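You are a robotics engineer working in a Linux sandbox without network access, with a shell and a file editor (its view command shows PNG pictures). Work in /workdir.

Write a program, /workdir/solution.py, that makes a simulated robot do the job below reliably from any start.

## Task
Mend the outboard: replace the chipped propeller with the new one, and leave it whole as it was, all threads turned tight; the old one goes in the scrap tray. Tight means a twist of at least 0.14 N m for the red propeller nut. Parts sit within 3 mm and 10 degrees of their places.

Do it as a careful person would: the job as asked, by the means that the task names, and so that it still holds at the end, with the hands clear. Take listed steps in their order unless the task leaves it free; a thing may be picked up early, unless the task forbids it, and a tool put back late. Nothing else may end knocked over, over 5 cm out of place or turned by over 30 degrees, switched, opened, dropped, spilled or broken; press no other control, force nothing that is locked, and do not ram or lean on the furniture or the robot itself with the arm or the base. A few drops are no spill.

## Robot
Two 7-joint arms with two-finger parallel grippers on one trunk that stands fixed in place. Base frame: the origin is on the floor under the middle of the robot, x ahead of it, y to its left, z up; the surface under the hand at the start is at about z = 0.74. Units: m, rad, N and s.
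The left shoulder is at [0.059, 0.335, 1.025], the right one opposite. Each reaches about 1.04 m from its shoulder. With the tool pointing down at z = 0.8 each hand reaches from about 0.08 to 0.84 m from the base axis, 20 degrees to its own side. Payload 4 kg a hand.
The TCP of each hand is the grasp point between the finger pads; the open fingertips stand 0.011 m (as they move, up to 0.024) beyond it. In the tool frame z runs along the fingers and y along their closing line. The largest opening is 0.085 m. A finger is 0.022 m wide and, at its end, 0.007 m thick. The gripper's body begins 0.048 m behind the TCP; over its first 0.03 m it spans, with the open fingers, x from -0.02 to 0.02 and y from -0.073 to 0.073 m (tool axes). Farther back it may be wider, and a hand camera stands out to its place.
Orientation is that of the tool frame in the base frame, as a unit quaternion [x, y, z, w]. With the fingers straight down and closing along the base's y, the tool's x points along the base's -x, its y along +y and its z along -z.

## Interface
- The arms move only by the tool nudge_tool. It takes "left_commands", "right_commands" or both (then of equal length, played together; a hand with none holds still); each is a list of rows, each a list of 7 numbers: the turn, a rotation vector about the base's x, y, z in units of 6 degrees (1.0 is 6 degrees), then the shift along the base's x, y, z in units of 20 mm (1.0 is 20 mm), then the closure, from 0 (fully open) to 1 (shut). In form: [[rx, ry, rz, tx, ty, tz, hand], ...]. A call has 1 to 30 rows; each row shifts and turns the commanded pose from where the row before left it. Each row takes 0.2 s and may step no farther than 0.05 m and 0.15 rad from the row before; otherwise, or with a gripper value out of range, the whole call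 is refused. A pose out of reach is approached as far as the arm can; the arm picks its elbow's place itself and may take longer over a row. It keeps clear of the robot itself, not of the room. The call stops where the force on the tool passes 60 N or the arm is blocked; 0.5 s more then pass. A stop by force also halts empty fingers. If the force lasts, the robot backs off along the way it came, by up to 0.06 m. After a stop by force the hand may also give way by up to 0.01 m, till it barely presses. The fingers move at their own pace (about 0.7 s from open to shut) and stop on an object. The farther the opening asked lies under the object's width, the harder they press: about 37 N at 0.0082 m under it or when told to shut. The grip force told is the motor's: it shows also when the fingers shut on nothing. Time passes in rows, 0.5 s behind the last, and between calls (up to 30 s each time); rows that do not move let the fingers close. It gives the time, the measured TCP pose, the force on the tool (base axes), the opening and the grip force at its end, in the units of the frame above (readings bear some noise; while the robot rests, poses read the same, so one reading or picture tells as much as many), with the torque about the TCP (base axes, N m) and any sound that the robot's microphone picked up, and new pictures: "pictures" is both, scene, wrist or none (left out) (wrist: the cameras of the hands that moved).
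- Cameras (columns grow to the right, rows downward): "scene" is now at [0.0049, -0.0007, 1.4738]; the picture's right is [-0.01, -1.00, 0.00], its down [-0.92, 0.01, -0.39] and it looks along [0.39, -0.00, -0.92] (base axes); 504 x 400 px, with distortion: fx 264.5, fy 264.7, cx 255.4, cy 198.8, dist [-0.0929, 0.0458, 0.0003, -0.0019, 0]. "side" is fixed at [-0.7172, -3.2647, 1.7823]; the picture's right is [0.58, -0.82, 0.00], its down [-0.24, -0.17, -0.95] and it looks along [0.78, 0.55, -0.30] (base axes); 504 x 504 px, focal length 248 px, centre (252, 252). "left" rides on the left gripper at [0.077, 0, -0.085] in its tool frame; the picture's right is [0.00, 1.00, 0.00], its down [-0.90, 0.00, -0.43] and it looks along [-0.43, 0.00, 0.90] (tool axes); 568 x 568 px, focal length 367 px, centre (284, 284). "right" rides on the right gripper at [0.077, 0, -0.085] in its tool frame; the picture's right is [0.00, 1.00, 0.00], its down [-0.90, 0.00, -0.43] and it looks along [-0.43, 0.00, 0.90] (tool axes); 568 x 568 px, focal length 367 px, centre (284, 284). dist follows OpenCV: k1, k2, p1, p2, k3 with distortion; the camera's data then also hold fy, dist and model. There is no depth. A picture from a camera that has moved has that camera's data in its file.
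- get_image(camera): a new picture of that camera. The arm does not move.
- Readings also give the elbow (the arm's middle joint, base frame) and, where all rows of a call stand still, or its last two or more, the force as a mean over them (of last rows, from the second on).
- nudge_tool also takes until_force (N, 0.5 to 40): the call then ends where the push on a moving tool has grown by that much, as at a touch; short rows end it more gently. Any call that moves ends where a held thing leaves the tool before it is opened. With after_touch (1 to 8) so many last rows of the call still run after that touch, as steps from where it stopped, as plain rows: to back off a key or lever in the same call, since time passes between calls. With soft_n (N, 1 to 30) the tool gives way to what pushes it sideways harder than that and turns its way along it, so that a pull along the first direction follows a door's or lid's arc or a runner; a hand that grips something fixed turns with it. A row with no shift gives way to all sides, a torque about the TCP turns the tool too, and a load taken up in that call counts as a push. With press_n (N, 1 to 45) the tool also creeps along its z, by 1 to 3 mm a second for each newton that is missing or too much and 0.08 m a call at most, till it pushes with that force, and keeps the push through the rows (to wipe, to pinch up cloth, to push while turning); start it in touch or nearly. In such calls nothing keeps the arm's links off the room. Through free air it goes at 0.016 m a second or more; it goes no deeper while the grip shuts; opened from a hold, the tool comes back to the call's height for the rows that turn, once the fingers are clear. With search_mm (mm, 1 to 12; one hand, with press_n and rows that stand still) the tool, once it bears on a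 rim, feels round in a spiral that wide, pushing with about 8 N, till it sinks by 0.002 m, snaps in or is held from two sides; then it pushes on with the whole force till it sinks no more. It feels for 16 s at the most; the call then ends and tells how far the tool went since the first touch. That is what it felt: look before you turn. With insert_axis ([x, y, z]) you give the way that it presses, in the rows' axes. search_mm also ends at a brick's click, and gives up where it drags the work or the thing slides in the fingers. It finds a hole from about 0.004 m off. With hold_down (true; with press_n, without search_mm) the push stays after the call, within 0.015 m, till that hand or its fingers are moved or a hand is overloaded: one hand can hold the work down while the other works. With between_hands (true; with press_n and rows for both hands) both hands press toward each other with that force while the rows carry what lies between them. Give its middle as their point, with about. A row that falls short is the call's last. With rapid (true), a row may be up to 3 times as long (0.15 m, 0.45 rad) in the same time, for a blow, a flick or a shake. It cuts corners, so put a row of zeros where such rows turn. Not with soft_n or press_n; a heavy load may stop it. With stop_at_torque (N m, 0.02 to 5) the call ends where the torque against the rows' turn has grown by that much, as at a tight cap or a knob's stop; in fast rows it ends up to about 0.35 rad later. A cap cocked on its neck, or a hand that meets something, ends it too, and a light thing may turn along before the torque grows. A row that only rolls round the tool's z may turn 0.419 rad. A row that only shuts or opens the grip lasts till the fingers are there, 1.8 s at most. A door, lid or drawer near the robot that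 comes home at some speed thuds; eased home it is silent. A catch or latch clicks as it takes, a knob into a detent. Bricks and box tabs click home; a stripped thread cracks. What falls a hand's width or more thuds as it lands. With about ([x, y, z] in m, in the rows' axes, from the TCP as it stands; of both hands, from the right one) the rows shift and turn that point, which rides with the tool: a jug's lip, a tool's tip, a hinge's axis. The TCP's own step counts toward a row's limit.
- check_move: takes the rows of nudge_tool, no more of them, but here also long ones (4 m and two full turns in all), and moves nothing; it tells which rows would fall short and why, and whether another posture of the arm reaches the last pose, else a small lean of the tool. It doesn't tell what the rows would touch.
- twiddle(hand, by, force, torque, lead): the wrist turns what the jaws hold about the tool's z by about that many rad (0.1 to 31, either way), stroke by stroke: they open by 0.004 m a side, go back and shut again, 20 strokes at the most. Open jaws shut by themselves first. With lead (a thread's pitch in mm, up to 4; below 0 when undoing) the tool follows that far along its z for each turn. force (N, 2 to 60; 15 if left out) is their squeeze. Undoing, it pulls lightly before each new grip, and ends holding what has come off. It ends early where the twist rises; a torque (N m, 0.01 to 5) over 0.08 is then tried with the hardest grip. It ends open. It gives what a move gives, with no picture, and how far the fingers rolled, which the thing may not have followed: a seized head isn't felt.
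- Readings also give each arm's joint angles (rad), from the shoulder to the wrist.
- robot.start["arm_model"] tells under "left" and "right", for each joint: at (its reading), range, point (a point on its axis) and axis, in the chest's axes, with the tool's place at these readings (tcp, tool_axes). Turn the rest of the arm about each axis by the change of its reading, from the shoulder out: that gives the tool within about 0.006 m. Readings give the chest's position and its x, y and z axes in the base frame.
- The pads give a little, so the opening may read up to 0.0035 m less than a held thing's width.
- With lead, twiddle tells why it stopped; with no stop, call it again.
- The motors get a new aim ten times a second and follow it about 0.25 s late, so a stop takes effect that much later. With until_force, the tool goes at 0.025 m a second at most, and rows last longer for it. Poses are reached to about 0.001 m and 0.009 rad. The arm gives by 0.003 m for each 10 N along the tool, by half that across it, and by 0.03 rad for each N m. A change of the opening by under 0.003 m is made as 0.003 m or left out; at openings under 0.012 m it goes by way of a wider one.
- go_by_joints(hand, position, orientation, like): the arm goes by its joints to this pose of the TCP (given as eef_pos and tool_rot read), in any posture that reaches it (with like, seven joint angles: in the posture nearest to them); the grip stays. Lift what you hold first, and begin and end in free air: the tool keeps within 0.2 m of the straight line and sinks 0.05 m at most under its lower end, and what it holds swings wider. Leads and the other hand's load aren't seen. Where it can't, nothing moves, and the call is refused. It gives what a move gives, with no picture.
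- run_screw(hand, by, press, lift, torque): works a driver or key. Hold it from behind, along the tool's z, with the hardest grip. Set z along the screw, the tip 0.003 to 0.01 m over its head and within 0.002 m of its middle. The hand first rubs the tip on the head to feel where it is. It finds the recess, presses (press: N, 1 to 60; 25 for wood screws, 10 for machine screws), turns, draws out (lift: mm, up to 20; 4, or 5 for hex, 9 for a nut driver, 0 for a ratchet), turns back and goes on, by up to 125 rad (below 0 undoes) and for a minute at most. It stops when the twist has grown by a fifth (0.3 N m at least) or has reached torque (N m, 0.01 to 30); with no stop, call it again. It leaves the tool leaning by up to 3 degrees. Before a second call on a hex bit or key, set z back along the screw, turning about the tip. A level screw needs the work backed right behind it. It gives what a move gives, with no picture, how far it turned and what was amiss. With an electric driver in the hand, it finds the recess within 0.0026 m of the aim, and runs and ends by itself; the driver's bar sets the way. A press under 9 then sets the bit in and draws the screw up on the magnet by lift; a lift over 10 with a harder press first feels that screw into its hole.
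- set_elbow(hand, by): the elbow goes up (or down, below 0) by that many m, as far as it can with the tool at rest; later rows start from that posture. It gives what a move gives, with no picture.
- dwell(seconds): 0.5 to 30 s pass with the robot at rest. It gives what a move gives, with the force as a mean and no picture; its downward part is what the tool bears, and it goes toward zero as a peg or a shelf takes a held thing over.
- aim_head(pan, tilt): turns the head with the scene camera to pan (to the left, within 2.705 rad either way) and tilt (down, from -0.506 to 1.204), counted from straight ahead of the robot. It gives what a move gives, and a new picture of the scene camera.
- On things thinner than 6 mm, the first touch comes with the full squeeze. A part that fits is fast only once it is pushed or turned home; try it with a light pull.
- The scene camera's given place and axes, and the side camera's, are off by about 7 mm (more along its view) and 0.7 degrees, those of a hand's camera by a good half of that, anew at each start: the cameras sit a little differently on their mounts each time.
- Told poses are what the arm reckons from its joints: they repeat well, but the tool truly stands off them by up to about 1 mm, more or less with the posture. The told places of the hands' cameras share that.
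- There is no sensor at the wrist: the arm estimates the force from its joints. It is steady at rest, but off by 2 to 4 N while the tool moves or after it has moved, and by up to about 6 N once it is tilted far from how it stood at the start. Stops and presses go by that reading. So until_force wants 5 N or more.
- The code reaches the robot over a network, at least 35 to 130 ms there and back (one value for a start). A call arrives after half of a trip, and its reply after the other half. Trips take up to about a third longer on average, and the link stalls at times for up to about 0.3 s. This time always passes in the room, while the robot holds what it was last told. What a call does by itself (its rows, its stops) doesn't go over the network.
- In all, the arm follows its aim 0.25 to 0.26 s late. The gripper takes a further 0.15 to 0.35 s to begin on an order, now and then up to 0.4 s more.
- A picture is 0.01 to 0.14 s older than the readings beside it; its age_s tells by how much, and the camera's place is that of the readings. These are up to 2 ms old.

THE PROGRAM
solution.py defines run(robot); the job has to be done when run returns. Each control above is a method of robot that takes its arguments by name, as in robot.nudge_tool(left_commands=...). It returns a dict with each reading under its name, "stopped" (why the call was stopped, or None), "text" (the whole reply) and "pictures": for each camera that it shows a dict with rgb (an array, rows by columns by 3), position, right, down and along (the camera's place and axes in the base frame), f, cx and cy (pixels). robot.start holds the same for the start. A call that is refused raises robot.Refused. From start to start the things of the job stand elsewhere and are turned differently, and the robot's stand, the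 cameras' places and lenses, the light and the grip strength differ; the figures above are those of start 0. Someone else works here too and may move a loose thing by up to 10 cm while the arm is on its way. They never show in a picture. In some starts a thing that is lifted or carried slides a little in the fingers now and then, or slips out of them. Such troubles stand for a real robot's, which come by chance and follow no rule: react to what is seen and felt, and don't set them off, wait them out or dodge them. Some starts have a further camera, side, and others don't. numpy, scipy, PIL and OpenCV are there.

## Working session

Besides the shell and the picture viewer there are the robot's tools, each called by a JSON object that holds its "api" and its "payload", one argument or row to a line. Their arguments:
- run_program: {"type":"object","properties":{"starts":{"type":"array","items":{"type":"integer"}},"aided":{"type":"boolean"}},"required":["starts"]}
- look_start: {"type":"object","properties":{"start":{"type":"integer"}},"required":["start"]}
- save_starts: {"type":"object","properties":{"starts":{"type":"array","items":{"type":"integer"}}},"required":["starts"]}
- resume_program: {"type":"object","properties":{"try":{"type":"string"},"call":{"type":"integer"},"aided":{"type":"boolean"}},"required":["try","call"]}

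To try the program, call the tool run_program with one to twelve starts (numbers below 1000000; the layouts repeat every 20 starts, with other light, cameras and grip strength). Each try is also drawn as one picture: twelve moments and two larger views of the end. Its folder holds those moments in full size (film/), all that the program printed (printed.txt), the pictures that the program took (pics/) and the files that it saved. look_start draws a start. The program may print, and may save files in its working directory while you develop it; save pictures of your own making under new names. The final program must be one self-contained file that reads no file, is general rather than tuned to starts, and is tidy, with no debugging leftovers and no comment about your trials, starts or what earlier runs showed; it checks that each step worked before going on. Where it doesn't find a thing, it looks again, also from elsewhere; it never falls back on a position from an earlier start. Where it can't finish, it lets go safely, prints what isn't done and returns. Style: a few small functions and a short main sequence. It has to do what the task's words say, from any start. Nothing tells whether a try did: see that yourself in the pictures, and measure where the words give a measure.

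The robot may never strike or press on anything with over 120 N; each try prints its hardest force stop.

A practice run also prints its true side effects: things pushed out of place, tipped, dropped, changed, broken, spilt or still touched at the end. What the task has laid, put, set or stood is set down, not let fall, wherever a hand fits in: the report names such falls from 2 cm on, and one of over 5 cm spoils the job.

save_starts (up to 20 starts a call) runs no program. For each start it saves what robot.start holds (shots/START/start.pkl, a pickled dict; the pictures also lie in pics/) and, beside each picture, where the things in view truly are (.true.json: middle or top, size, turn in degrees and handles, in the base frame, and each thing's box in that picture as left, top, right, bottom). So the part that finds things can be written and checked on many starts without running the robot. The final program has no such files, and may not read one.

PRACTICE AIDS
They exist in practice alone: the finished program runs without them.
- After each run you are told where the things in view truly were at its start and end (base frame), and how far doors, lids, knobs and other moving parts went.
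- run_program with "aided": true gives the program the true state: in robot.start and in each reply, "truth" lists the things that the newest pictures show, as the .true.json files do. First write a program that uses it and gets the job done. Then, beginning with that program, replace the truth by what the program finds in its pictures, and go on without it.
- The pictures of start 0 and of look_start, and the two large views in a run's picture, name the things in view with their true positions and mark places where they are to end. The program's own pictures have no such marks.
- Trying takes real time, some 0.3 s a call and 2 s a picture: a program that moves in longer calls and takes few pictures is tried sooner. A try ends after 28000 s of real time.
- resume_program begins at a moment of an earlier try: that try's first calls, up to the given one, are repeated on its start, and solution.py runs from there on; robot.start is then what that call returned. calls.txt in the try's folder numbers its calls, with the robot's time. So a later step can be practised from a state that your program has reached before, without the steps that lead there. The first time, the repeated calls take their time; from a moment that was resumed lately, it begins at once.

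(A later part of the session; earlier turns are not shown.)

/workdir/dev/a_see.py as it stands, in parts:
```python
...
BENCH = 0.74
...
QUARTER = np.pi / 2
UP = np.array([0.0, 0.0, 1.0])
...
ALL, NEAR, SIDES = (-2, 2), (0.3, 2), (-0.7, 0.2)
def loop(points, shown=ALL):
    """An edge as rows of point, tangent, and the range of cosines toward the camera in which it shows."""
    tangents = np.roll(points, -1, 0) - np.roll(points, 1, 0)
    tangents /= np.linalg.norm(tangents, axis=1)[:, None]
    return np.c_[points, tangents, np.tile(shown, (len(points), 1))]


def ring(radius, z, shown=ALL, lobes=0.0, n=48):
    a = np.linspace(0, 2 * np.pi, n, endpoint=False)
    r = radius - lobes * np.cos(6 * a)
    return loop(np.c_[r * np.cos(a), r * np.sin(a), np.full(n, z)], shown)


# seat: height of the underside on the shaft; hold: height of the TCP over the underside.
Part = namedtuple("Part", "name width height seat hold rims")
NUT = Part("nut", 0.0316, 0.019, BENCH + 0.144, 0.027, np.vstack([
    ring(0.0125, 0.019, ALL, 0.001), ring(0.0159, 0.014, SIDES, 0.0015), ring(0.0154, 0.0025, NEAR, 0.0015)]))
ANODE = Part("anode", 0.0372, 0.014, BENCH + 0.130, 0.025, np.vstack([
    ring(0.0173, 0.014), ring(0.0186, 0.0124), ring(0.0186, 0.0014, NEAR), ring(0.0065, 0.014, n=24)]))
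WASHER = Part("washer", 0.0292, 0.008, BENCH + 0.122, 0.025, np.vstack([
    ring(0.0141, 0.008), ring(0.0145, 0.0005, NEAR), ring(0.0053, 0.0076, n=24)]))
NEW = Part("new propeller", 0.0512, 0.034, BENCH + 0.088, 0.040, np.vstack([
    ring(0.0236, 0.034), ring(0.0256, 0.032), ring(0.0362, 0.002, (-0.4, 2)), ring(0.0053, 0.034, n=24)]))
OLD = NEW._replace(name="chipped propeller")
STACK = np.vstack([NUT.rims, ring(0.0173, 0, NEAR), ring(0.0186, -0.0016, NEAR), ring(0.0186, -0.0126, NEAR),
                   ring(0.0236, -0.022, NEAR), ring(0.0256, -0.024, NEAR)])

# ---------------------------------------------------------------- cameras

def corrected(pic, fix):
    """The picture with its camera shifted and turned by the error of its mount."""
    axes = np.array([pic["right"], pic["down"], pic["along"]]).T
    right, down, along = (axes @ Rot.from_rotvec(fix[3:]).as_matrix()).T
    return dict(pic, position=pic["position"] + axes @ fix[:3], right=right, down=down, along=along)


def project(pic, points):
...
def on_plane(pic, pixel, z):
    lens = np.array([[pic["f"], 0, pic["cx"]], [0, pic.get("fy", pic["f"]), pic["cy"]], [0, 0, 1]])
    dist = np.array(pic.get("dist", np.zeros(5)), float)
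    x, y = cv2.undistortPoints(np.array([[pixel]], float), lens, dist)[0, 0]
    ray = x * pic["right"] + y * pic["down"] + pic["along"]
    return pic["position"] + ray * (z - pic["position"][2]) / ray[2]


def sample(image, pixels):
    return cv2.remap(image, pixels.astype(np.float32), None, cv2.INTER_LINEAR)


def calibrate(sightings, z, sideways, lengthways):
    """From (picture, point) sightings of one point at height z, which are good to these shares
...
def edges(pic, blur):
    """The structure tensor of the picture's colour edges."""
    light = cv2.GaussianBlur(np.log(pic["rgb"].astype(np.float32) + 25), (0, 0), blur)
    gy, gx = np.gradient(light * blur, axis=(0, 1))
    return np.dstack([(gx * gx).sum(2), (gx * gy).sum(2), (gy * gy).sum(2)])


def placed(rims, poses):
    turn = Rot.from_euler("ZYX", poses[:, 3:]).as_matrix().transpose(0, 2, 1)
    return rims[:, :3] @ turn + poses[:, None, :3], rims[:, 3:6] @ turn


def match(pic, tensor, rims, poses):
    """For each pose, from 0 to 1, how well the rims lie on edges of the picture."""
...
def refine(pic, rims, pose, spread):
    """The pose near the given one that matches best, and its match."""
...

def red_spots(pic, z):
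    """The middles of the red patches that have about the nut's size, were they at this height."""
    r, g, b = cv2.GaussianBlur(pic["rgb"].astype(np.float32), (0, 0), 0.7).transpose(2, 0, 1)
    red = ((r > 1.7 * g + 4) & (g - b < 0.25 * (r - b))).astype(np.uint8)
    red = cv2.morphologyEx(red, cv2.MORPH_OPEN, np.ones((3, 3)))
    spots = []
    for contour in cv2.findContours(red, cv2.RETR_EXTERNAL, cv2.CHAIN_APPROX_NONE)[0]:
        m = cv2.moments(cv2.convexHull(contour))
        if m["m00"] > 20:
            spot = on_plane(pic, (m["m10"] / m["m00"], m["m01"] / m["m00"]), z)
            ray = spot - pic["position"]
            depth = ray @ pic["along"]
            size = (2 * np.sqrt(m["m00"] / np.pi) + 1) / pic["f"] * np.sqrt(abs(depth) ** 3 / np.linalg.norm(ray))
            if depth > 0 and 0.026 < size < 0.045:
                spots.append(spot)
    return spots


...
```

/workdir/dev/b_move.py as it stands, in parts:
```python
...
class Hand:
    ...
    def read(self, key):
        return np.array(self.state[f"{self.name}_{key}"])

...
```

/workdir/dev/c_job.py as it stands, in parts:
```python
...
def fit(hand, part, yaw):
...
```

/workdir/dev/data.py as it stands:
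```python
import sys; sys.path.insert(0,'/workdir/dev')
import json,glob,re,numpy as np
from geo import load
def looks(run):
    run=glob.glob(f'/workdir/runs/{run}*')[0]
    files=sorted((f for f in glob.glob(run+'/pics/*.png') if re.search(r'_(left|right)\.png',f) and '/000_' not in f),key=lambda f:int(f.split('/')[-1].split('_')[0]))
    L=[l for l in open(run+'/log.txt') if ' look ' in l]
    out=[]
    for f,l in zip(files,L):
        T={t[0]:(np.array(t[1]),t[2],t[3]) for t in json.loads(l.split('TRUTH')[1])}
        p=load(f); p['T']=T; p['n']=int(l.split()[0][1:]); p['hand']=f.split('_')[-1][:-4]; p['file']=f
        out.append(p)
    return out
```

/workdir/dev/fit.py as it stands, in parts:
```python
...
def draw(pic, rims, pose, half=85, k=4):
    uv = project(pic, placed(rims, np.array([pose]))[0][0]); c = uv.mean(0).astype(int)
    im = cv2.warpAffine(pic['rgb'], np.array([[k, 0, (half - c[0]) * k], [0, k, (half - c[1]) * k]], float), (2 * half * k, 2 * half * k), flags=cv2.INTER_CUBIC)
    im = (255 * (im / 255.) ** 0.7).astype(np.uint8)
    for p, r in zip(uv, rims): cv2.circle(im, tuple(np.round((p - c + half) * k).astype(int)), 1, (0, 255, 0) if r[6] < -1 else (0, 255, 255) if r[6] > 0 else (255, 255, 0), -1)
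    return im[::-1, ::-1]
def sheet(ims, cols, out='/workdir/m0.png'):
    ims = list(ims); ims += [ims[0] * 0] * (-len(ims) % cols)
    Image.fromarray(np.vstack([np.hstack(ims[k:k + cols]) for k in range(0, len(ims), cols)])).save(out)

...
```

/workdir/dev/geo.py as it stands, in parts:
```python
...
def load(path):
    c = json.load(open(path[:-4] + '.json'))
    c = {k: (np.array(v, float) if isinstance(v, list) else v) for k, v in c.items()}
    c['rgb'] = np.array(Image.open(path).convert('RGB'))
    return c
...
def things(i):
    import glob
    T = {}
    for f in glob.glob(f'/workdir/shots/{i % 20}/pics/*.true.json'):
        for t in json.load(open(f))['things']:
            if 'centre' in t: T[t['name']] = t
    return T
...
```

View /workdir/m0.png

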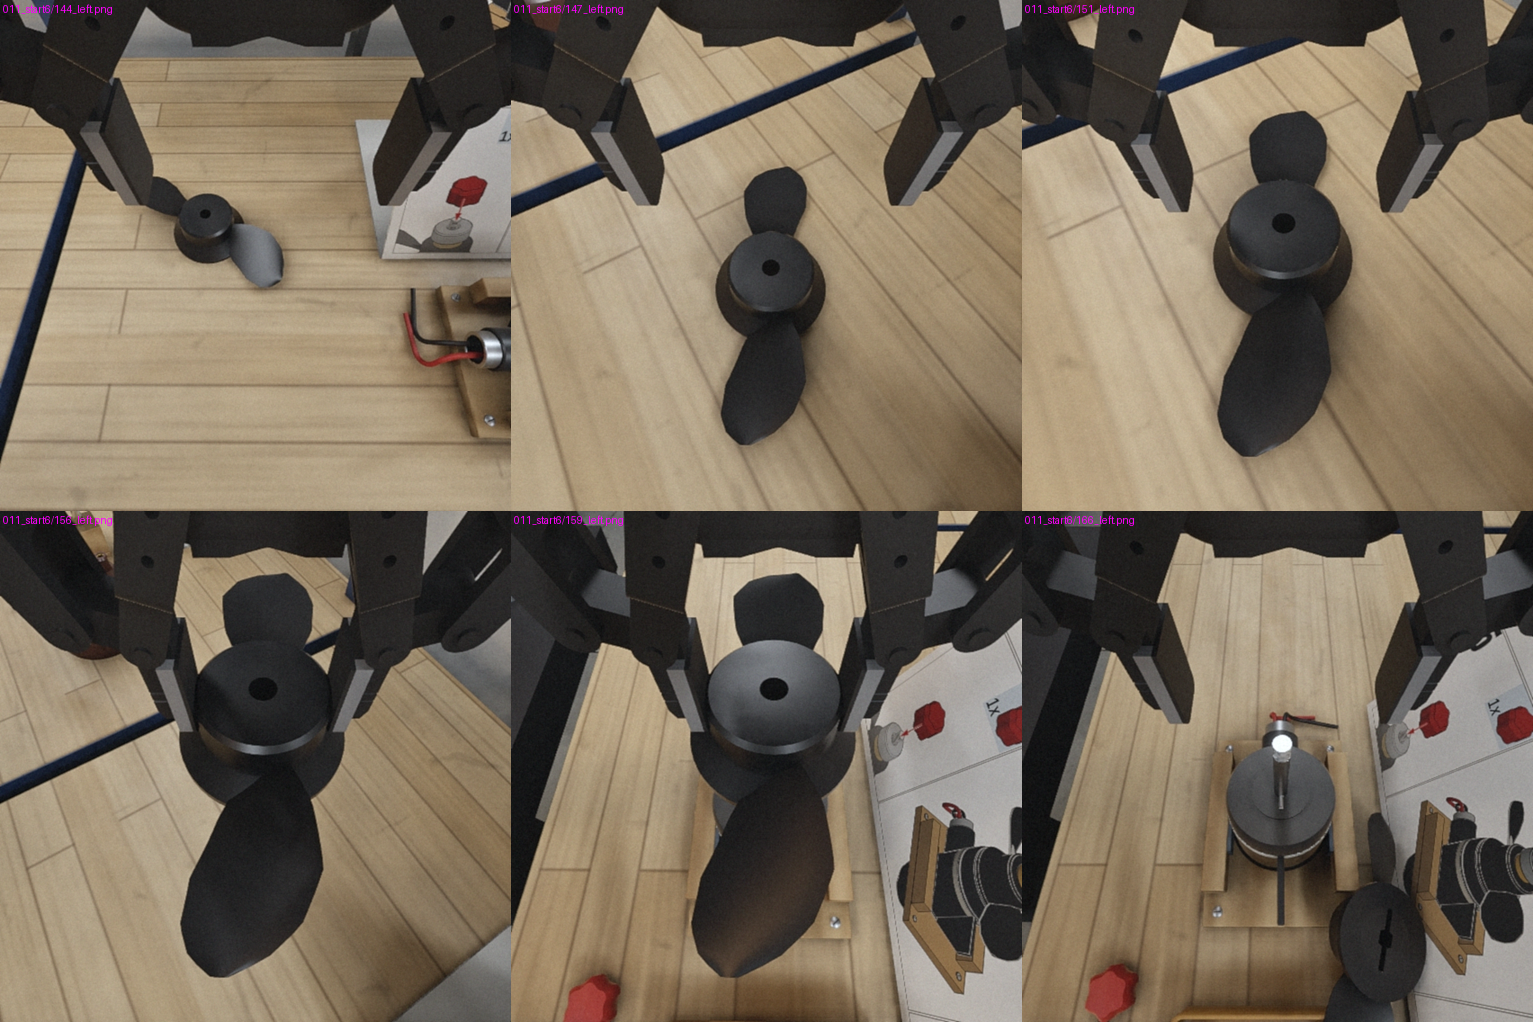

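```bash
cd /workdir/dev; cat > blade.py <<'E'
from data import *
from a_see import *
from fit import draw,sheet
from scipy.ndimage import distance_transform_edt as edt, map_coordinates
np.set_printoptions(suppress=True,linewidth=200)
L={p['n']:p for p in looks('011')}
fix=np.array([2.7,2.5,-5.9,-3.9,2.7,-0.9])/1000
V=[]
for n in (126,128,132,135,137,140):
    p=corrected(L[n],fix); c,yaw,_=L[n]['T']['newpro']
    t=np.r_[c[:2],c[2]-0.017,np.radians(yaw),0,0]
    pose,s=refine(p,NEW.rims,t,[0.002,0.002,0,0,0,0]); print(n,((pose-t)[:3]*1000).round(1),round(s,2),yaw)
    g=cv2.GaussianBlur(p['rgb'].astype(np.float32),(0,0),0.6)
    m=(g[...,0]-g[...,2]<22)
    V.append((p,pose,edt(~m)-edt(m)))
p,pose,sd=V[4]
cs=max(cv2.findContours((sd<0).astype(np.uint8),cv2.RETR_EXTERNAL,cv2.CHAIN_APPROX_NONE)[0],key=len)[:,0]
R=Rot.from_euler('z',pose[3]).as_matrix()
P=np.array([(on_plane(p,c,pose[2]+0.017)-pose[:3])@R for c in cs if c[1]<230 and 150<c[0]<400])
P=P[np.hypot(P[:,0],P[:,1])>0.040]; P=P[np.abs(P[:,0])<0.11]
if P[:,0].mean()<0: P[:,:2]*=-1
a=np.arctan2(P[:,1],P[:,0]-0.055); P=P[np.argsort(a)]
d=np.r_[0,np.cumsum(np.linalg.norm(np.diff(P,axis=0),axis=1))]
N=11
C=np.array([np.interp(np.linspace(0,d[-1],N),d,P[:,k]) for k in range(3)]).T
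print((C*1000).round(0).T)
def dense(C): return np.array([np.interp(np.arange(0,N-0.99,0.25),np.arange(N),C[:,k]) for k in range(3)]).T
def res(v):
    c=v.reshape(N,3)/1000; D=dense(c); out=[]
    for i,(p,pose,sd) in enumerate(V):
        for sg in (1,-1):
            W=(D*[sg,sg,1])@Rot.from_euler('z',pose[3]).as_matrix().T+pose[:3]
            px=project(p,W); out.append(map_coordinates(sd,px[:,::-1].T,order=1,mode='nearest'))
    seg=np.linalg.norm(np.diff(c,axis=0),axis=1)*1000
    return np.r_[np.concatenate(out),0.3*np.diff(c[:,2]*1000,2),0.1*(seg-seg.mean()),0.3*(c-C)[[0,-1],0]*1000]
b=least_squares(res,C.ravel()*1000,loss='cauchy',f_scale=1.0)
C=b.x.reshape(N,3)/1000; print((C*1000).round(1).T.tolist())
D=dense(C); rims=np.vstack([NEW.rims,loop(D)[1:-1],loop(D*[-1,-1,1])[1:-1]])
sheet([draw(p,rims,pose,270,1) for p,pose,_ in V],3)
E
python3 blade.py
```

```text
126 [-0.7 -0.2  0. ] 0.57 -121.0
128 [0.2 1.  0. ] 0.55 -121.0
132 [-0.   0.7  0. ] 0.58 -121.0
135 [0.4 0.8 0. ] 0.55 -121.0
137 [ 0.5  0.5 -0. ] 0.55 -121.0
140 [ 0.1  0.5 -0. ] 0.6 -89.0
[[ 42.  54.  65.  77.  87.  91.  85.  77.  66.  55.  42.]
 [-15. -20. -24. -26. -21.  -9.   2.  11.  17.  19.  18.]
 [ 17.  17.  17.  17.  17.  17.  17.  17.  17.  17.  17.]]
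[[42.8, 57.5, 62.8, 78.9, 89.8, 91.9, 84.3, 76.8, 64.8, 50.0, 43.8], [-18.6, -24.9, -26.9, -28.1, -21.3, -10.3, 3.6, 11.4, 17.7, 17.9, 16.7], [3.9, 3.8, 4.6, 7.0, 11.6, 14.6, 18.4, 20.8, 22.9, 25.4, 26.6]]
```

View /workdir/m0.png

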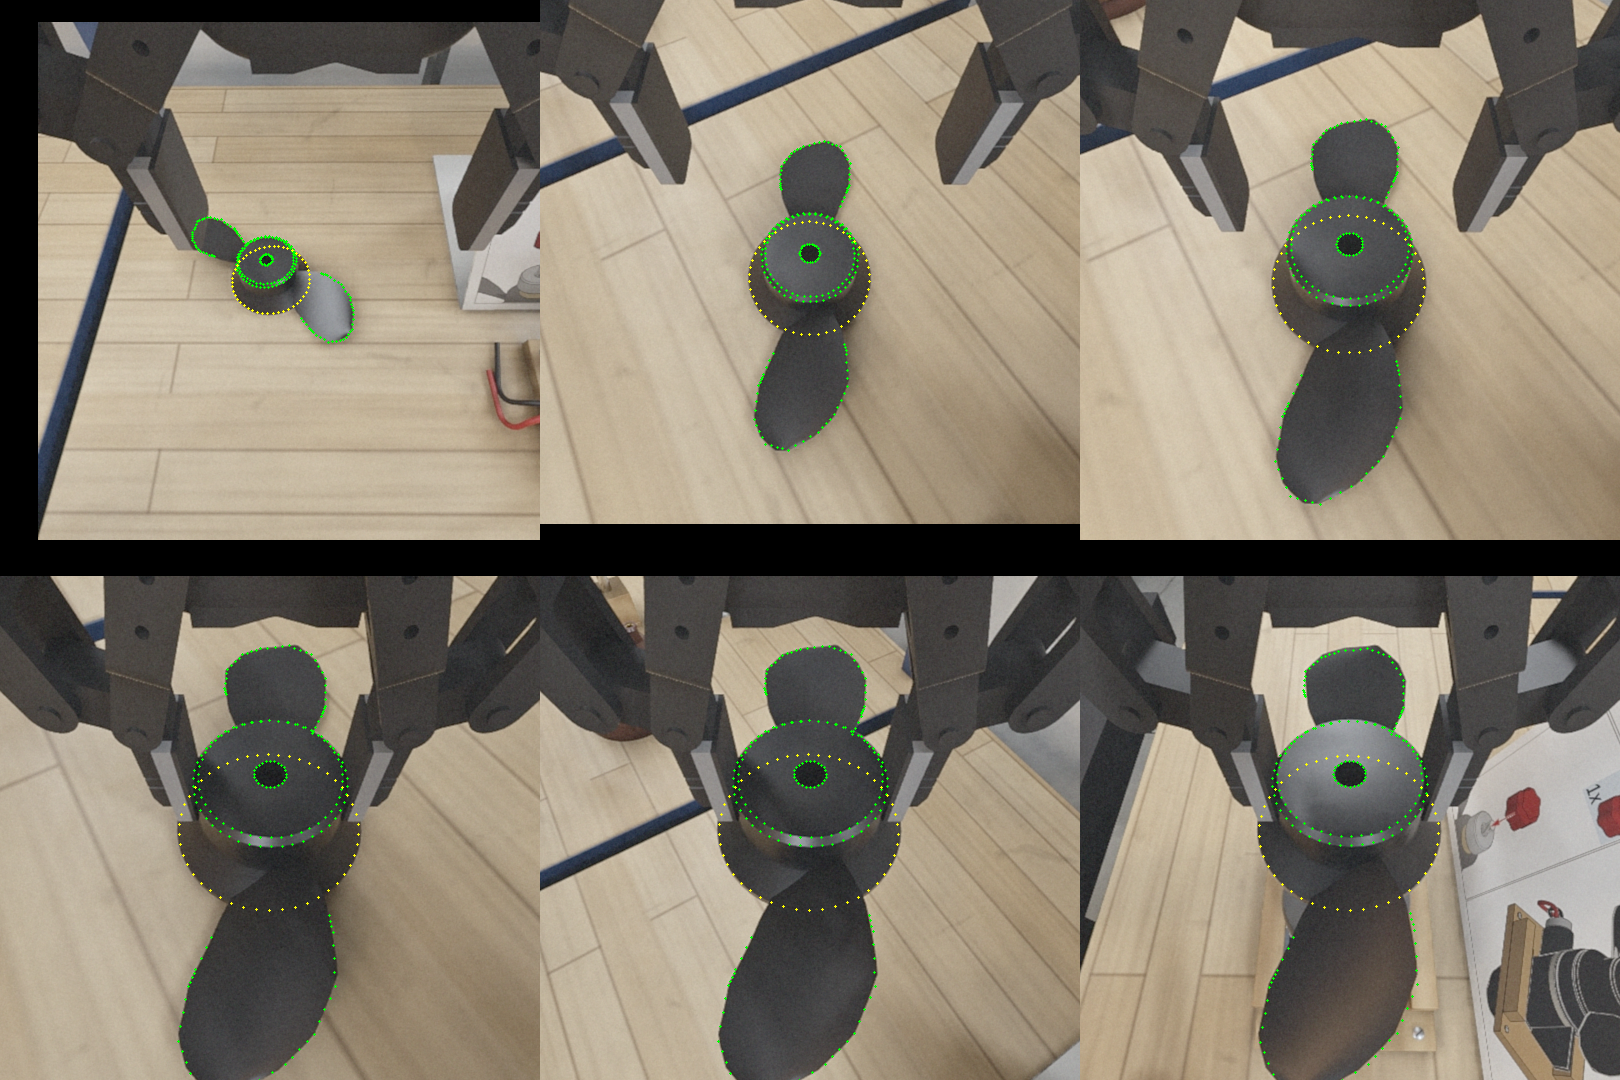

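```bash
cd /workdir/dev; python3 - <<'E'
from geo import *
np.set_printoptions(suppress=True,linewidth=200)
for i in range(20):
    T=things(i); s=np.array(T['red propeller nut']['centre'][:2]); n=T['new propeller']; l=T.get('electric outboard leaflet'); t=T.get('scrap tray')
    print(i,s,'new',(np.array(n['centre'][:2])-s).round(3),n['yaw'],'| leaf',l and ((np.array(l['centre'][:2])-s).round(3),l['size'],l['yaw'],l['tilt']),'| tray',t and ((np.array(t['centre'][:2])-s).round(3),t['size'],t['yaw']), T['red propeller nut']['yaw'],T['chipped propeller']['yaw'])
E
grep -n "twiddle" ../runs/011_start6/calls.txt | cut -c1-400; grep -n "twiddle" ../runs/011_start6/log.txt | tail -1
```

```text
0 [ 0.423 -0.055] new [0.036 0.234] 160.0 | leaf (array([0.258, 0.054]), [0.42, 0.193, 0.265], -87.0, 0) | tray (array([ 0.   , -0.262]), [0.25, 0.15, 0.03], -90.0) -90.0 -90.0
1 [0.423 0.095] new [-0.053  0.226] -53.0 | leaf (array([0.278, 0.012]), [0.42, 0.193, 0.265], -86.0, 0) | tray (array([ 0.   , -0.262]), [0.25, 0.15, 0.03], -90.0) -90.0 -90.0
2 [0.473 0.045] new [-0.035  0.21 ] 147.0 | leaf None | tray (array([ 0.   , -0.262]), [0.25, 0.15, 0.03], -90.0) -90.0 -90.0
3 [ 0.623 -0.005] new [-0.059  0.241] -41.0 | leaf None | tray None -90.0 -90.0
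4 [0.473 0.095] new [0.097 0.243] 121.0 | leaf (array([ 0.262, -0.113]), [0.42, 0.193, 0.265], -99.0, 0) | tray (array([ 0.   , -0.262]), [0.25, 0.15, 0.03], -90.0) -90.0 -90.0
5 [ 0.423 -0.005] new [0.036 0.266] -121.0 | leaf (array([ 0.284, -0.088]), [0.42, 0.193, 0.265], -87.0, 0) | tray (array([ 0.   , -0.262]), [0.25, 0.15, 0.03], -90.0) -90.0 -90.0
6 [ 0.423 -0.005] new [0.126 0.304] -121.0 | leaf None | tray None -90.0 -90.0
7 [ 0.423 -0.005] new [-0.077  0.258] -49.0 | leaf (array([ 0.236, -0.044]), [0.42, 0.193, 0.265], -88.0, 0) | tray (array([ 0.   , -0.262]), [0.25, 0.15, 0.03], -90.0) -90.0 -90.0
8 [ 0.523 -0.055] new [-0.052  0.215] -113.0 | leaf None | tray (array([ 0.   , -0.262]), [0.25, 0.15, 0.03], -90.0) -90.0 -90.0
9 [0.473 0.045] new [-0.023  0.207] 34.0 | leaf (array([0.244, 0.087]), [0.42, 0.193, 0.265], -102.0, 0) | tray (array([ 0.   , -0.262]), [0.25, 0.15, 0.03], -90.0) -90.0 -90.0
10 [ 0.473 -0.105] new [0.089 0.318] 18.0 | leaf (array([ 0.253, -0.056]), [0.42, 0.193, 0.265], -90.0, 0) | tray (array([ 0.   , -0.262]), [0.25, 0.15, 0.03], -90.0) -90.0 -90.0
11 [0.473 0.045] new [-0.06   0.173] -100.0 | leaf None | tray (array([ 0.   , -0.262]), [0.25, 0.15, 0.03], -90.0) -90.0 -90.0
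12 [ 0.423 -0.005] new [-0.057  0.297] 174.0 | leaf (array([0.269, 0.057]), [0.42, 0.193, 0.265], -96.0, 0) | tray (array([ 0.   , -0.262]), [0.25, 0.15, 0.03], -90.0) -90.0 -90.0
13 [ 0.423 -0.105] new [0.144 0.315] 163.0 | leaf (array([ 0.275, -0.056]), [0.42, 0.193, 0.265], -86.0, 0) | tray (array([ 0.   , -0.262]), [0.25, 0.15, 0.03], -90.0) -90.0 -90.0
14 [0.473 0.045] new [0.02  0.152] 40.0 | leaf (array([0.277, 0.016]), [0.42, 0.193, 0.265], -87.0, 0) | tray (array([ 0.   , -0.262]), [0.25, 0.15, 0.03], -90.0) -90.0 -90.0
15 [ 0.423 -0.055] new [-0.034  0.183] -175.0 | leaf (array([ 0.267, -0.085]), [0.42, 0.193, 0.265], -87.0, 0) | tray (array([ 0.   , -0.262]), [0.25, 0.15, 0.03], -90.0) -90.0 -90.0
16 [0.473 0.045] new [-0.04   0.246] 74.0 | leaf (array([ 0.195, -0.113]), [0.42, 0.193, 0.265], -89.0, 0) | tray (array([ 0.   , -0.262]), [0.25, 0.15, 0.03], -90.0) -90.0 -90.0
17 [ 0.473 -0.005] new [-0.007  0.21 ] 102.0 | leaf None | tray (array([ 0.   , -0.262]), [0.25, 0.15, 0.03], -90.0) -90.0 -90.0
18 [0.473 0.045] new [-0.055  0.217] -10.0 | leaf (array([ 0.253, -0.053]), [0.42, 0.193, 0.265], -81.0, 0) | tray (array([ 0.   , -0.262]), [0.25, 0.15, 0.03], -90.0) -90.0 -90.0
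19 [ 0.473 -0.105] new [-0.016  0.211] 162.0 | leaf (array([ 0.253, -0.093]), [0.42, 0.193, 0.265], -83.0, 0) | tray (array([ 0.   , -0.262]), [0.25, 0.15, 0.03], -90.0) -90.0 -90.0
48:48 154.1 s twiddle
49:49 226.5 s twiddle
50:50 296.7 s twiddle
222:222 595.4 s twiddle
224:224 658.9 s twiddle
226:226 710.9 s twiddle
309:#226 t711 twiddle r {'by': 25, 'force': 20, 'lead': 1.5, 'torque': 0.25} [0.4232, -0.0049, 0.916] [176.4   0.3  -0.4] F [-0.5, -1.5, 1.8] w 0.0464 0.0 E 1.386 STOP the twist at the wrist rose to the torque asked for ['fingers rolled: 6.51', 'strokes: 5']
```

```bash
cd /workdir/dev; python3 - <<'E'
s=open('a_see.py').read()
s=s.replace('''# seat: height''','''def outline(corners, shown=ALL, between=3):
    corners = np.array(corners) / 1000
    at = np.arange(len(corners) * between) / between
    return loop(np.transpose([np.interp(at, range(len(corners)), c, period=len(corners)) for c in corners.T]), shown)


def rectangle(x, y, z):
    return outline([(x, y, z), (-x, y, z), (-x, -y, z), (x, -y, z)], between=16)


BLADE = outline([(43, -18.6, 4), (57.5, -25, 4), (63, -27, 4.6), (79, -28, 7), (90, -21.3, 11.6), (92, -10.3, 14.6),
                 (84.3, 3.6, 18.4), (77, 11.4, 21), (65, 17.7, 23), (50, 18, 25.4), (44, 16.7, 26.6)])[1:-3]

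# seat: height''')
s=s.replace('''ring(0.0362, 0.002, (-0.4, 2)), ring(0.0053, 0.034, n=24)]))''','''ring(0.0362, 0.002, (-0.4, 2)), ring(0.0053, 0.034, n=24),
    BLADE, BLADE * [-1, -1, 1, -1, -1, 1, 1, 1]]))''')
s=s.replace('''def red_spots(''','''def search(pic, rims, near, reach, step=0.002, turns=(0.0,)):
    """The best pose of a thing that stands upright within reach of this pose, and its match."""
    steps, tensor = np.arange(-reach, reach + 1e-6, step), edges(pic, 2.0)
    poses = near + np.array([(x, y, 0, turn, 0, 0) for x in steps for y in steps for turn in turns])
    hub = rims[np.hypot(rims[:, 0], rims[:, 1]) < 0.04]
    chunks = np.array_split(poses, len(poses) // 2000 + 1)
    scores = np.concatenate([match(pic, tensor, hub if len(hub) else rims, chunk) for chunk in chunks])
    found = []
    for _ in range(3):
        pose = poses[scores.argmax()]
        scores[np.linalg.norm(poses[:, :2] - pose[:2], axis=1) < 3 * step] = 0
        turned = pose + np.outer(np.arange(-QUARTER, QUARTER, 0.04), [0, 0, 0, 1, 0, 0])
        found.append(refine(pic, rims, turned[match(pic, tensor, rims, turned).argmax()], [step, step, 0, 0.03, 0, 0]))
    return max(found, key=lambda fit: fit[1])


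def red_spots(''')
open('a_see.py','w').write(s)
E
cat > t1.py <<'E'
from data import *
from a_see import *
from fit import draw,sheet
import time
np.set_printoptions(suppress=True,linewidth=200)
L={p['n']:p for p in looks('011')}
fix={'left':np.array([2.7,2.5,-5.9,-3.9,2.7,-0.9])/1000,'right':np.array([.3,-1.9,4.3,-2.3,.5,.4])/1000}
K={'propnut':NUT,'zincano':ANODE,'thruwas':WASHER,'newpro':NEW}
for n in (60,85,104,122,126,150,177,202,146):
    p=corrected(L[n],fix[L[n]['hand']])
    near=np.r_[on_plane(p,(284,250),BENCH),0,0,0]
    for k,part in K.items():
        t0=time.time(); pose,s=search(p,part.rims,near,0.14); T=L[n]['T'].get(k)
        print(n,k,round(s,2),pose[:2].round(3),round(np.degrees(pose[3])),'err',None if T is None else ((pose[:2]-T[0][:2])*1000).round(1),round(time.time()-t0,1))
ims=[]
for n in (116,118,122):
    p=corrected(L[n],fix['right'])
    ims.append(draw(p,np.vstack([rectangle(125,75,30),rectangle(121,71,30)]),np.array([0.423,-0.267,0.74,QUARTER,0,0]),284,1))
sheet(ims,3)
E
python3 t1.py
```

```text
60 propnut 0.61 [ 0.298 -0.132] -59 err [-1.2  1. ] 1.8
60 zincano 0.33 [ 0.296 -0.132] -36 err [-126.8 -126.8] 1.9
60 thruwas 0.33 [ 0.303 -0.132] -68 err [-120.4 -126.9] 1.4
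60 newpro 0.23 [0.426 0.01 ] 84 err [-122.6 -288.7] 2.3
85 propnut 0.61 [ 0.297 -0.133] 60 err [-1.8  0.3] 1.6
85 zincano 0.61 [ 0.296 -0.223] 11 err [-1.6  0.3] 2.0
85 thruwas 0.33 [ 0.295 -0.223] 82 err None 1.5
85 newpro 0.23 [ 0.291 -0.222] -31 err [-258.2 -521.2] 2.3
104 propnut 0.29 [ 0.296 -0.312] -57 err [  -2.6 -178.7] 1.6
104 zincano 0.58 [ 0.296 -0.223] 11 err [-2.1 -0.4] 1.9
104 thruwas 0.56 [ 0.298 -0.313] 67 err [-1.4  0.7] 1.5
104 newpro 0.24 [ 0.29 -0.23] -47 err [-258.8 -528.8] 2.2
122 propnut 0.38 [ 0.309 -0.306] -61 err [   9.8 -172.7] 1.6
122 zincano 0.54 [ 0.297 -0.224] -51 err [-1.5 -0.7] 2.0
122 thruwas 0.74 [ 0.299 -0.314] 27 err [-0.5  0.3] 1.6
122 newpro 0.47 [ 0.422 -0.267] -90 err [-127.2 -565.7] 2.2
126 propnut 0.28 [0.595 0.114] -6 err [295.6 247.4] 1.4
126 zincano 0.28 [0.581 0.346] 29 err [282.7 569.2] 1.6
126 thruwas 0.24 [0.523 0.304] -69 err [224.  618.5] 1.3
126 newpro 0.56 [0.548 0.299] 59 err [-0.7 -0.2] 2.2
150 propnut 0.31 [ 0.423 -0.224] -71 err [123.9 -90.9] 1.6
150 zincano 0.57 [ 0.296 -0.223] 60 err [-2.  -0.2] 1.8
150 thruwas 0.54 [ 0.297 -0.313] 6 err [-1.7  1.1] 1.4
150 newpro 0.51 [ 0.424 -0.264] 90 err [ -64.7 -169.2] 2.5
177 propnut 0.61 [ 0.297 -0.133] 1 err [-1.9  0.5] 1.8
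177 zincano 0.62 [ 0.296 -0.223] -50 err [-1.7  0.4] 1.9
177 thruwas 0.33 [ 0.295 -0.223] -14 err None 1.5
177 newpro 0.5 [ 0.425 -0.265] -90 err [ -64.3 -169.9] 2.3
202 propnut 0.61 [ 0.298 -0.132] 61 err [-1.2  0.9] 1.6
202 zincano 0.34 [ 0.296 -0.131] 87 err [-126.7 -126.1] 1.8
202 thruwas 0.34 [ 0.303 -0.132] -14 err [-121.4 -126.9] 1.5
202 newpro 0.43 [ 0.425 -0.267] -90 err [ -63.7 -171.6] 2.9
146 propnut 0.49 [0.428 0.074] 59 err [128.9 207.3] 2.0
146 zincano 0.38 [0.424 0.074] -52 err [125.5 296.7] 1.9
146 thruwas 0.38 [0.429 0.075] 25 err [129.7 389. ] 1.5
146 newpro 0.27 [ 0.46  -0.051] -27 err [-28.6  44.2] 2.5
```

View /workdir/m0.png

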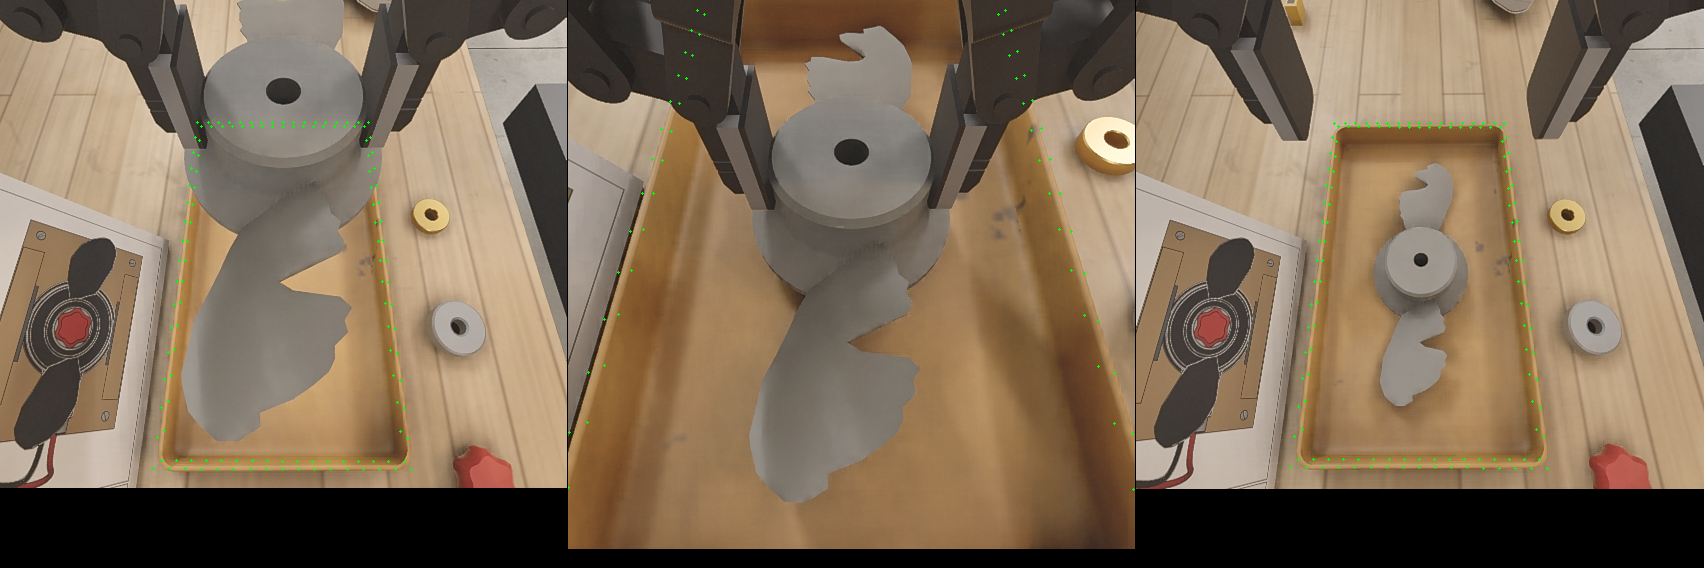

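```bash
cd /workdir/dev; cat > t2.py <<'E'
from data import *
from a_see import *
from geo import things
from fit import draw,sheet
import time,a_see
np.set_printoptions(suppress=True,linewidth=200)
TRAY=np.vstack([rectangle(124,74,30),outline([(122,72,0),(-122,72,0),(-122,-72,0),(122,-72,0)],NEAR,16)])
ims=[]
for i in range(20):
    p=load(f'/workdir/shots/{i}/pics/000_scene.png'); s=np.array(things(i)['red propeller nut']['centre'][:2])
    t0=time.time()
    pose,sc=search(p,TRAY,np.r_[s+[0.02,-0.3],BENCH,QUARTER,0,0],0.13,0.005,np.arange(-0.6,0.61,0.1))
    print(i,((pose[:2]-s-[0,-0.262])*1000).round(),np.degrees(pose[3]).round(),round(sc,2),round(time.time()-t0,1))
    ims.append(draw(p,TRAY,pose,70,2)[::-1,::-1])
sheet(ims,5)
E
python3 t2.py
```

```text
0 [  9. -25.] 89.0 0.59 2.3
1 [-15.   0.] 89.0 0.56 2.4
2 [11. -3.] 90.0 0.66 2.3
3 [16. -4.] 90.0 0.55 2.2
4 [12. -6.] 89.0 0.6 2.2
5 [-2.  3.] 90.0 0.6 2.5
6 [9. 7.] 90.0 0.59 2.4
7 [-8. 27.] 91.0 0.54 2.2
8 [-11.   7.] 90.0 0.63 2.0
9 [-5.  2.] 91.0 0.57 2.1
10 [-6. 17.] 90.0 0.57 2.1
11 [7. 7.] 88.0 0.58 2.1
12 [4. 1.] 90.0 0.55 2.1
13 [-1. -3.] 89.0 0.57 2.2
14 [-10.  -1.] 90.0 0.58 2.2
15 [-16.   7.] 90.0 0.54 2.3
16 [ 25. -10.] 89.0 0.51 2.2
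17 [-3.  2.] 90.0 0.56 1.9
18 [-11. -14.] 91.0 0.6 2.1
19 [-17.  -6.] 90.0 0.6 2.1
```

View /workdir/m0.png

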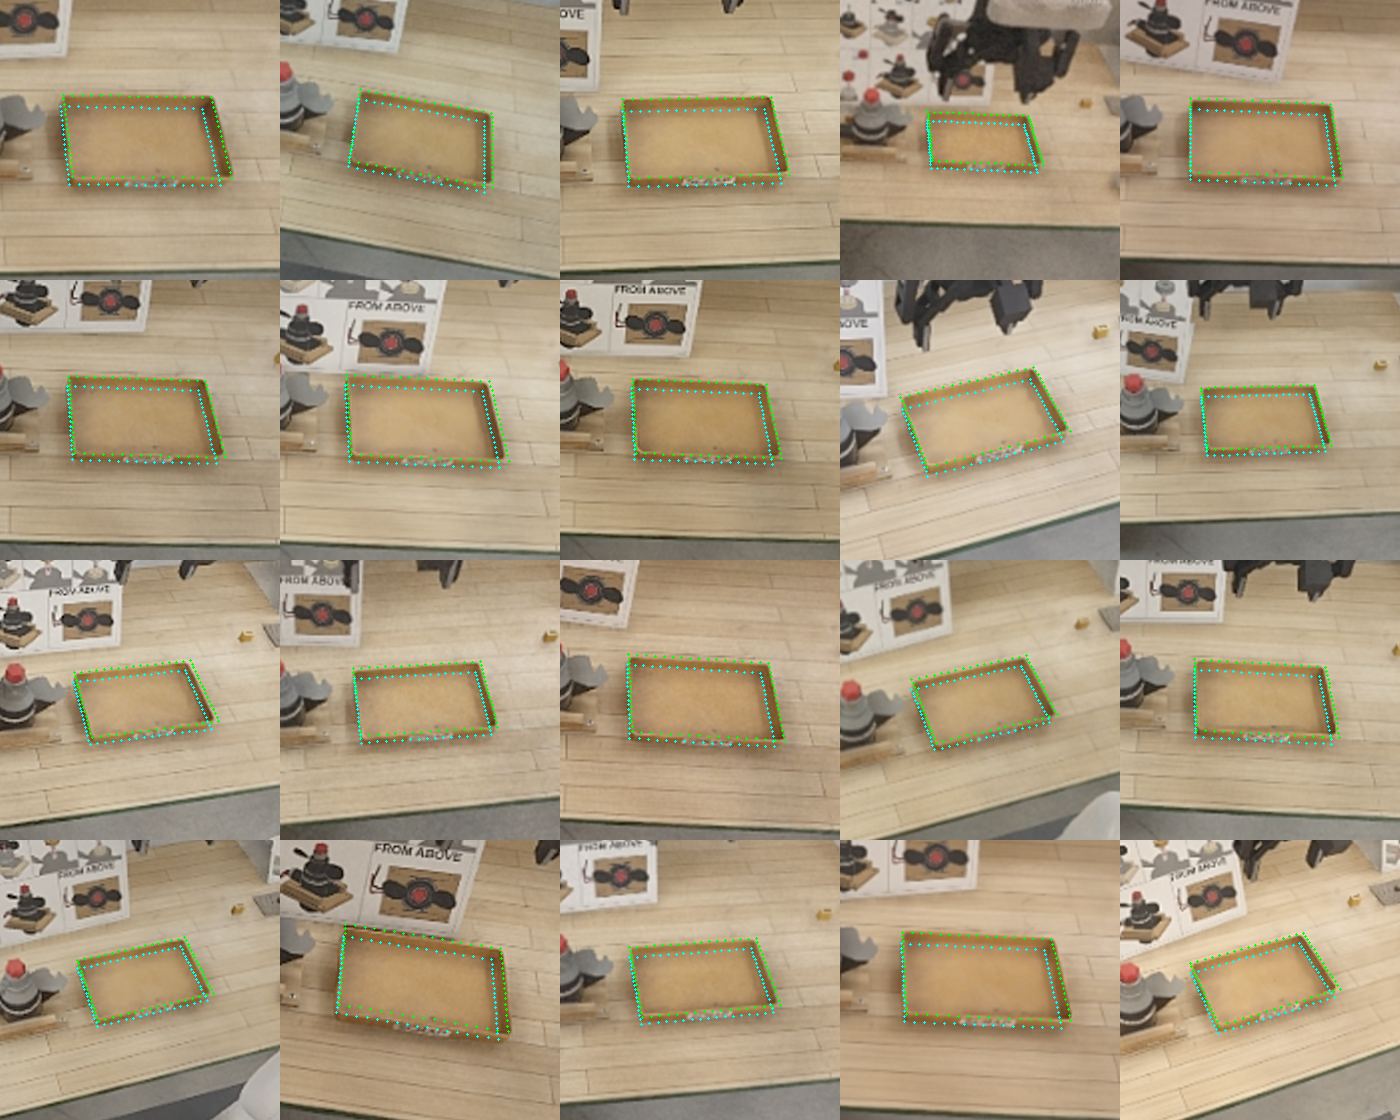

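```bash
cd /workdir/dev; python3 - <<'E'
s=open('a_see.py').read()
a=s.index("def search("); b=s.index("def red_spots(")
s=s[:a]+'''def search(pic, rims, near, reach, step=0.002, lean=0.0):
    """The best pose, and its match, with x, y, z and yaw within their reach of this one."""
    offsets = [np.arange(-r, r + 1e-6, s) for r, s in zip([*reach, 0, 0], [step, step, step, 0.1, 1, 1])]
    poses = near + np.stack(np.meshgrid(*offsets), -1).reshape(-1, 6)
    tensor, hub = edges(pic, 2.0), rims[np.hypot(rims[:, 0], rims[:, 1]) < 0.04]
    chunks = np.array_split(poses, len(poses) // 2000 + 1)
    scores = np.concatenate([match(pic, tensor, hub if len(hub) else rims, chunk) for chunk in chunks])
    spread, found = [*np.minimum(reach[:3], step), 0.03, lean, lean], []
    for _ in range(3):
        pose = poses[scores.argmax()]
        scores[np.linalg.norm(poses[:, :3] - pose[:3], axis=1) < 2.5 * step] = 0
        turned = pose + np.outer(np.arange(-QUARTER, QUARTER, 0.04), [0, 0, 0, 1, 0, 0])
        found.append(refine(pic, rims, turned[match(pic, tensor, rims, turned).argmax()], spread))
    return max(found, key=lambda fit: fit[1])


def tint(pic, part, pose):
    """Log red over green and green over blue on the part's top."""
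    top = placed(ring(0.32 * part.width, part.height), pose[None])[0]
    light = np.log(sample(pic["rgb"].astype(np.float32), project(pic, top))[0] + 8)
    return np.median(-np.diff(light), axis=0)


'''+s[b:]
s=s.replace('''

# ---------------------------------------------------------------- cameras''','''TRAY = np.vstack([rectangle(124, 74, 30), rectangle(122, 72, 0, NEAR)])


# ---------------------------------------------------------------- cameras''').replace("NEAR)])\n\nTRAY","NEAR)])\nTRAY")
s=s.replace('''def rectangle(x, y, z):
    return outline([(x, y, z), (-x, y, z), (-x, -y, z), (x, -y, z)], between=16)''','''def rectangle(x, y, z, shown=ALL):
    return outline([(x, y, z), (-x, y, z), (-x, -y, z), (x, -y, z)], shown, between=16)''')
open('a_see.py','w').write(s)
E
cat > tune4.py <<'E'
from data import *
from a_see import *
import pickle
fix,obs=pickle.load(open('ba.pkl','rb'))
O=[o for o in obs if o[0]=='propnut' and o[1]<=40]
pics=[corrected(o[2],fix) for o in O]
poses=[refine(q,NUT.rims,np.r_[on_plane(q,o[3],.903)-UP*0.019,0,0,0],[.0005,.0005,0,.03,0,0])[0] for q,o in zip(pics,O)]
T=[edges(q,0.8) for q in pics]
def scan(f,A,B):
    S=np.array([[np.mean([match(q,t,f(a,b),p[None])[0] for q,t,p in zip(pics,T,poses)]) for b in B] for a in A])
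    i,j=np.unravel_index(S.argmax(),S.shape); return float(A[i].round(4)),float(B[j].round(4)),float(S.max().round(3))
R=lambda c,w:np.arange(c-w,c+w+1e-9,0.0001)
for r0,z0 in ((0.0173, 0),(0.0186, -0.0016),(0.0186, -0.0126),(0.0236, -0.022),(0.0256, -0.024)):
    print(r0,z0,scan(lambda r,z:ring(r,z,NEAR),R(r0,0),R(z0,0.0015)),scan(lambda r,z:ring(r,z,NEAR),R(r0,0.0006),R(z0,0.0015)))
E
python3 tune4.py
```

```text
0.0173 0 (0.0173, 0.0015, 0.716) (0.0171, 0.0014, 0.726)
0.0186 -0.0016 (0.0186, -0.0001, 0.477) (0.0185, -0.0001, 0.478)
0.0186 -0.0126 (0.0186, -0.0111, 0.656) (0.0186, -0.0111, 0.656)
0.0236 -0.022 (0.0236, -0.0205, 0.394) (0.0234, -0.0205, 0.418)
0.0256 -0.024 (0.0256, -0.0225, 0.449) (0.0254, -0.0225, 0.469)
```

```bash
cd /workdir/dev; cat > tune4.py <<'E'
from data import *
from a_see import *
import pickle
fix,obs=pickle.load(open('ba.pkl','rb'))
O=[o for o in obs if o[0]=='propnut' and o[1]<=40]
pics=[corrected(o[2],fix) for o in O]
low=STACK[len(NUT.rims):]
poses=[search(q,low,np.r_[.423,-.005,.884,0,0,0],(0.002,0.002,0,0),0.001)[0]*[1,1,1,0,1,1] for q,o in zip(pics,O)]
print(np.round(poses,4)[:,:3])
T=[edges(q,0.8) for q in pics]
def scan(f,A,B):
    S=np.array([[np.mean([match(q,t,f(a,b),p[None])[0] for q,t,p in zip(pics,T,poses)]) for b in B] for a in A])
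    i,j=np.unravel_index(S.argmax(),S.shape); return float(A[i].round(4)),float(B[j].round(4)),float(S.max().round(3))
R=lambda c,w:np.arange(c-w,c+w+1e-9,0.0001)
for r0,z0,sh,l in ((0.0127,0.017,ALL,0.001),(0.016,0.0125,SIDES,0.0015),(0.0156,0.0005,NEAR,0.0015)):
    print(r0,z0,scan(lambda r,z:ring(r,z,sh,l),R(r0,0.0008),R(z0,0.002)))
E
python3 tune4.py
```

```text
[[ 0.4227 -0.0048  0.884 ]
 [ 0.4215 -0.0052  0.884 ]
 [ 0.4219 -0.0049  0.884 ]
 [ 0.4228 -0.0052  0.884 ]
 [ 0.4235 -0.0048  0.884 ]]
0.0127 0.017 (0.0126, 0.018, 0.571)
0.016 0.0125 (0.016, 0.0131, 0.619)
0.0156 0.0005 (0.0161, 0.0019, 0.591)
```

```bash
cd /workdir/dev; python3 - <<'E'
s=open('a_see.py').read()
s=s.replace("ring(0.0125, 0.019, ALL, 0.001), ring(0.0159, 0.014, SIDES, 0.0015), ring(0.0154, 0.0025, NEAR, 0.0015)","ring(0.0126, 0.018, ALL, 0.001), ring(0.016, 0.013, SIDES, 0.0015), ring(0.0158, 0.0015, NEAR, 0.0015)")
open('a_see.py','w').write(s)
E
cat > cal2.py <<'E'
from data import *
from a_see import *
import time
np.set_printoptions(suppress=True,linewidth=200)
for run in ('011',):
  L=looks(run)
  for hand in ('left','right'):
    P=[p for p in L if p['hand']==hand][:5]
    for rims in (NUT.rims,STACK):
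        S=[];t0=time.time();sc=[]
        for p in P:
            pose,s=search(p,rims,np.r_[0.426,-0.009,NUT.seat,0,0,0],(0.016,0.016,0.016,0))
            S.append((p,pose[:3]+0.009*UP));sc.append(s)
        print(run,hand,len(rims),np.round(sc,2),round(time.time()-t0,1)); calibrate(S,NUT.seat+0.009,0.003,0.01)
E
python3 cal2.py
```

```text
011 left 144 [0.58 0.55 0.49 0.52 0.55] 5.9
   cal [ 2.6  2.3 -4.4 -4.1  3.  -0.4] [ 0.423  -0.0043] [ 0.3  0.4 -0.1 -0.2 -0.2  1.7  0.3  0.   0.2 -0.1  0.  -0.5 -0.1 -0.1 -0.5]
011 left 384 [0.57 0.56 0.54 0.54 0.54] 12.8
   cal [ 2.8  2.2 -4.5 -4.1  2.1 -0.7] [ 0.4229 -0.0043] [ 0.2  0.3  0.1 -0.2 -0.1  1.   0.3 -0.1 -0.1 -0.1  0.1 -0.2 -0.1 -0.2 -0.4]
011 right 144 [0.63 0.57 0.61 0.61 0.56] 4.8
   cal [ 0.1 -1.8  6.2 -0.7  1.4  0.3] [ 0.4225 -0.0041] [-0.4  0.7  0.5  0.7 -0.5  0.6 -0.4  0.4 -0.1 -0.1 -0.2  0.2  0.3 -0.3 -0.4]
011 right 384 [0.6  0.56 0.59 0.61 0.57] 14.6
   cal [ 0.2 -2.   5.9 -1.5  0.8  0.6] [ 0.4224 -0.0041] [-0.4  0.7  0.4  0.6 -0.4  0.7 -0.3  0.3 -0.1 -0.2 -0.3 -0.   0.3 -0.3 -0.2]
```

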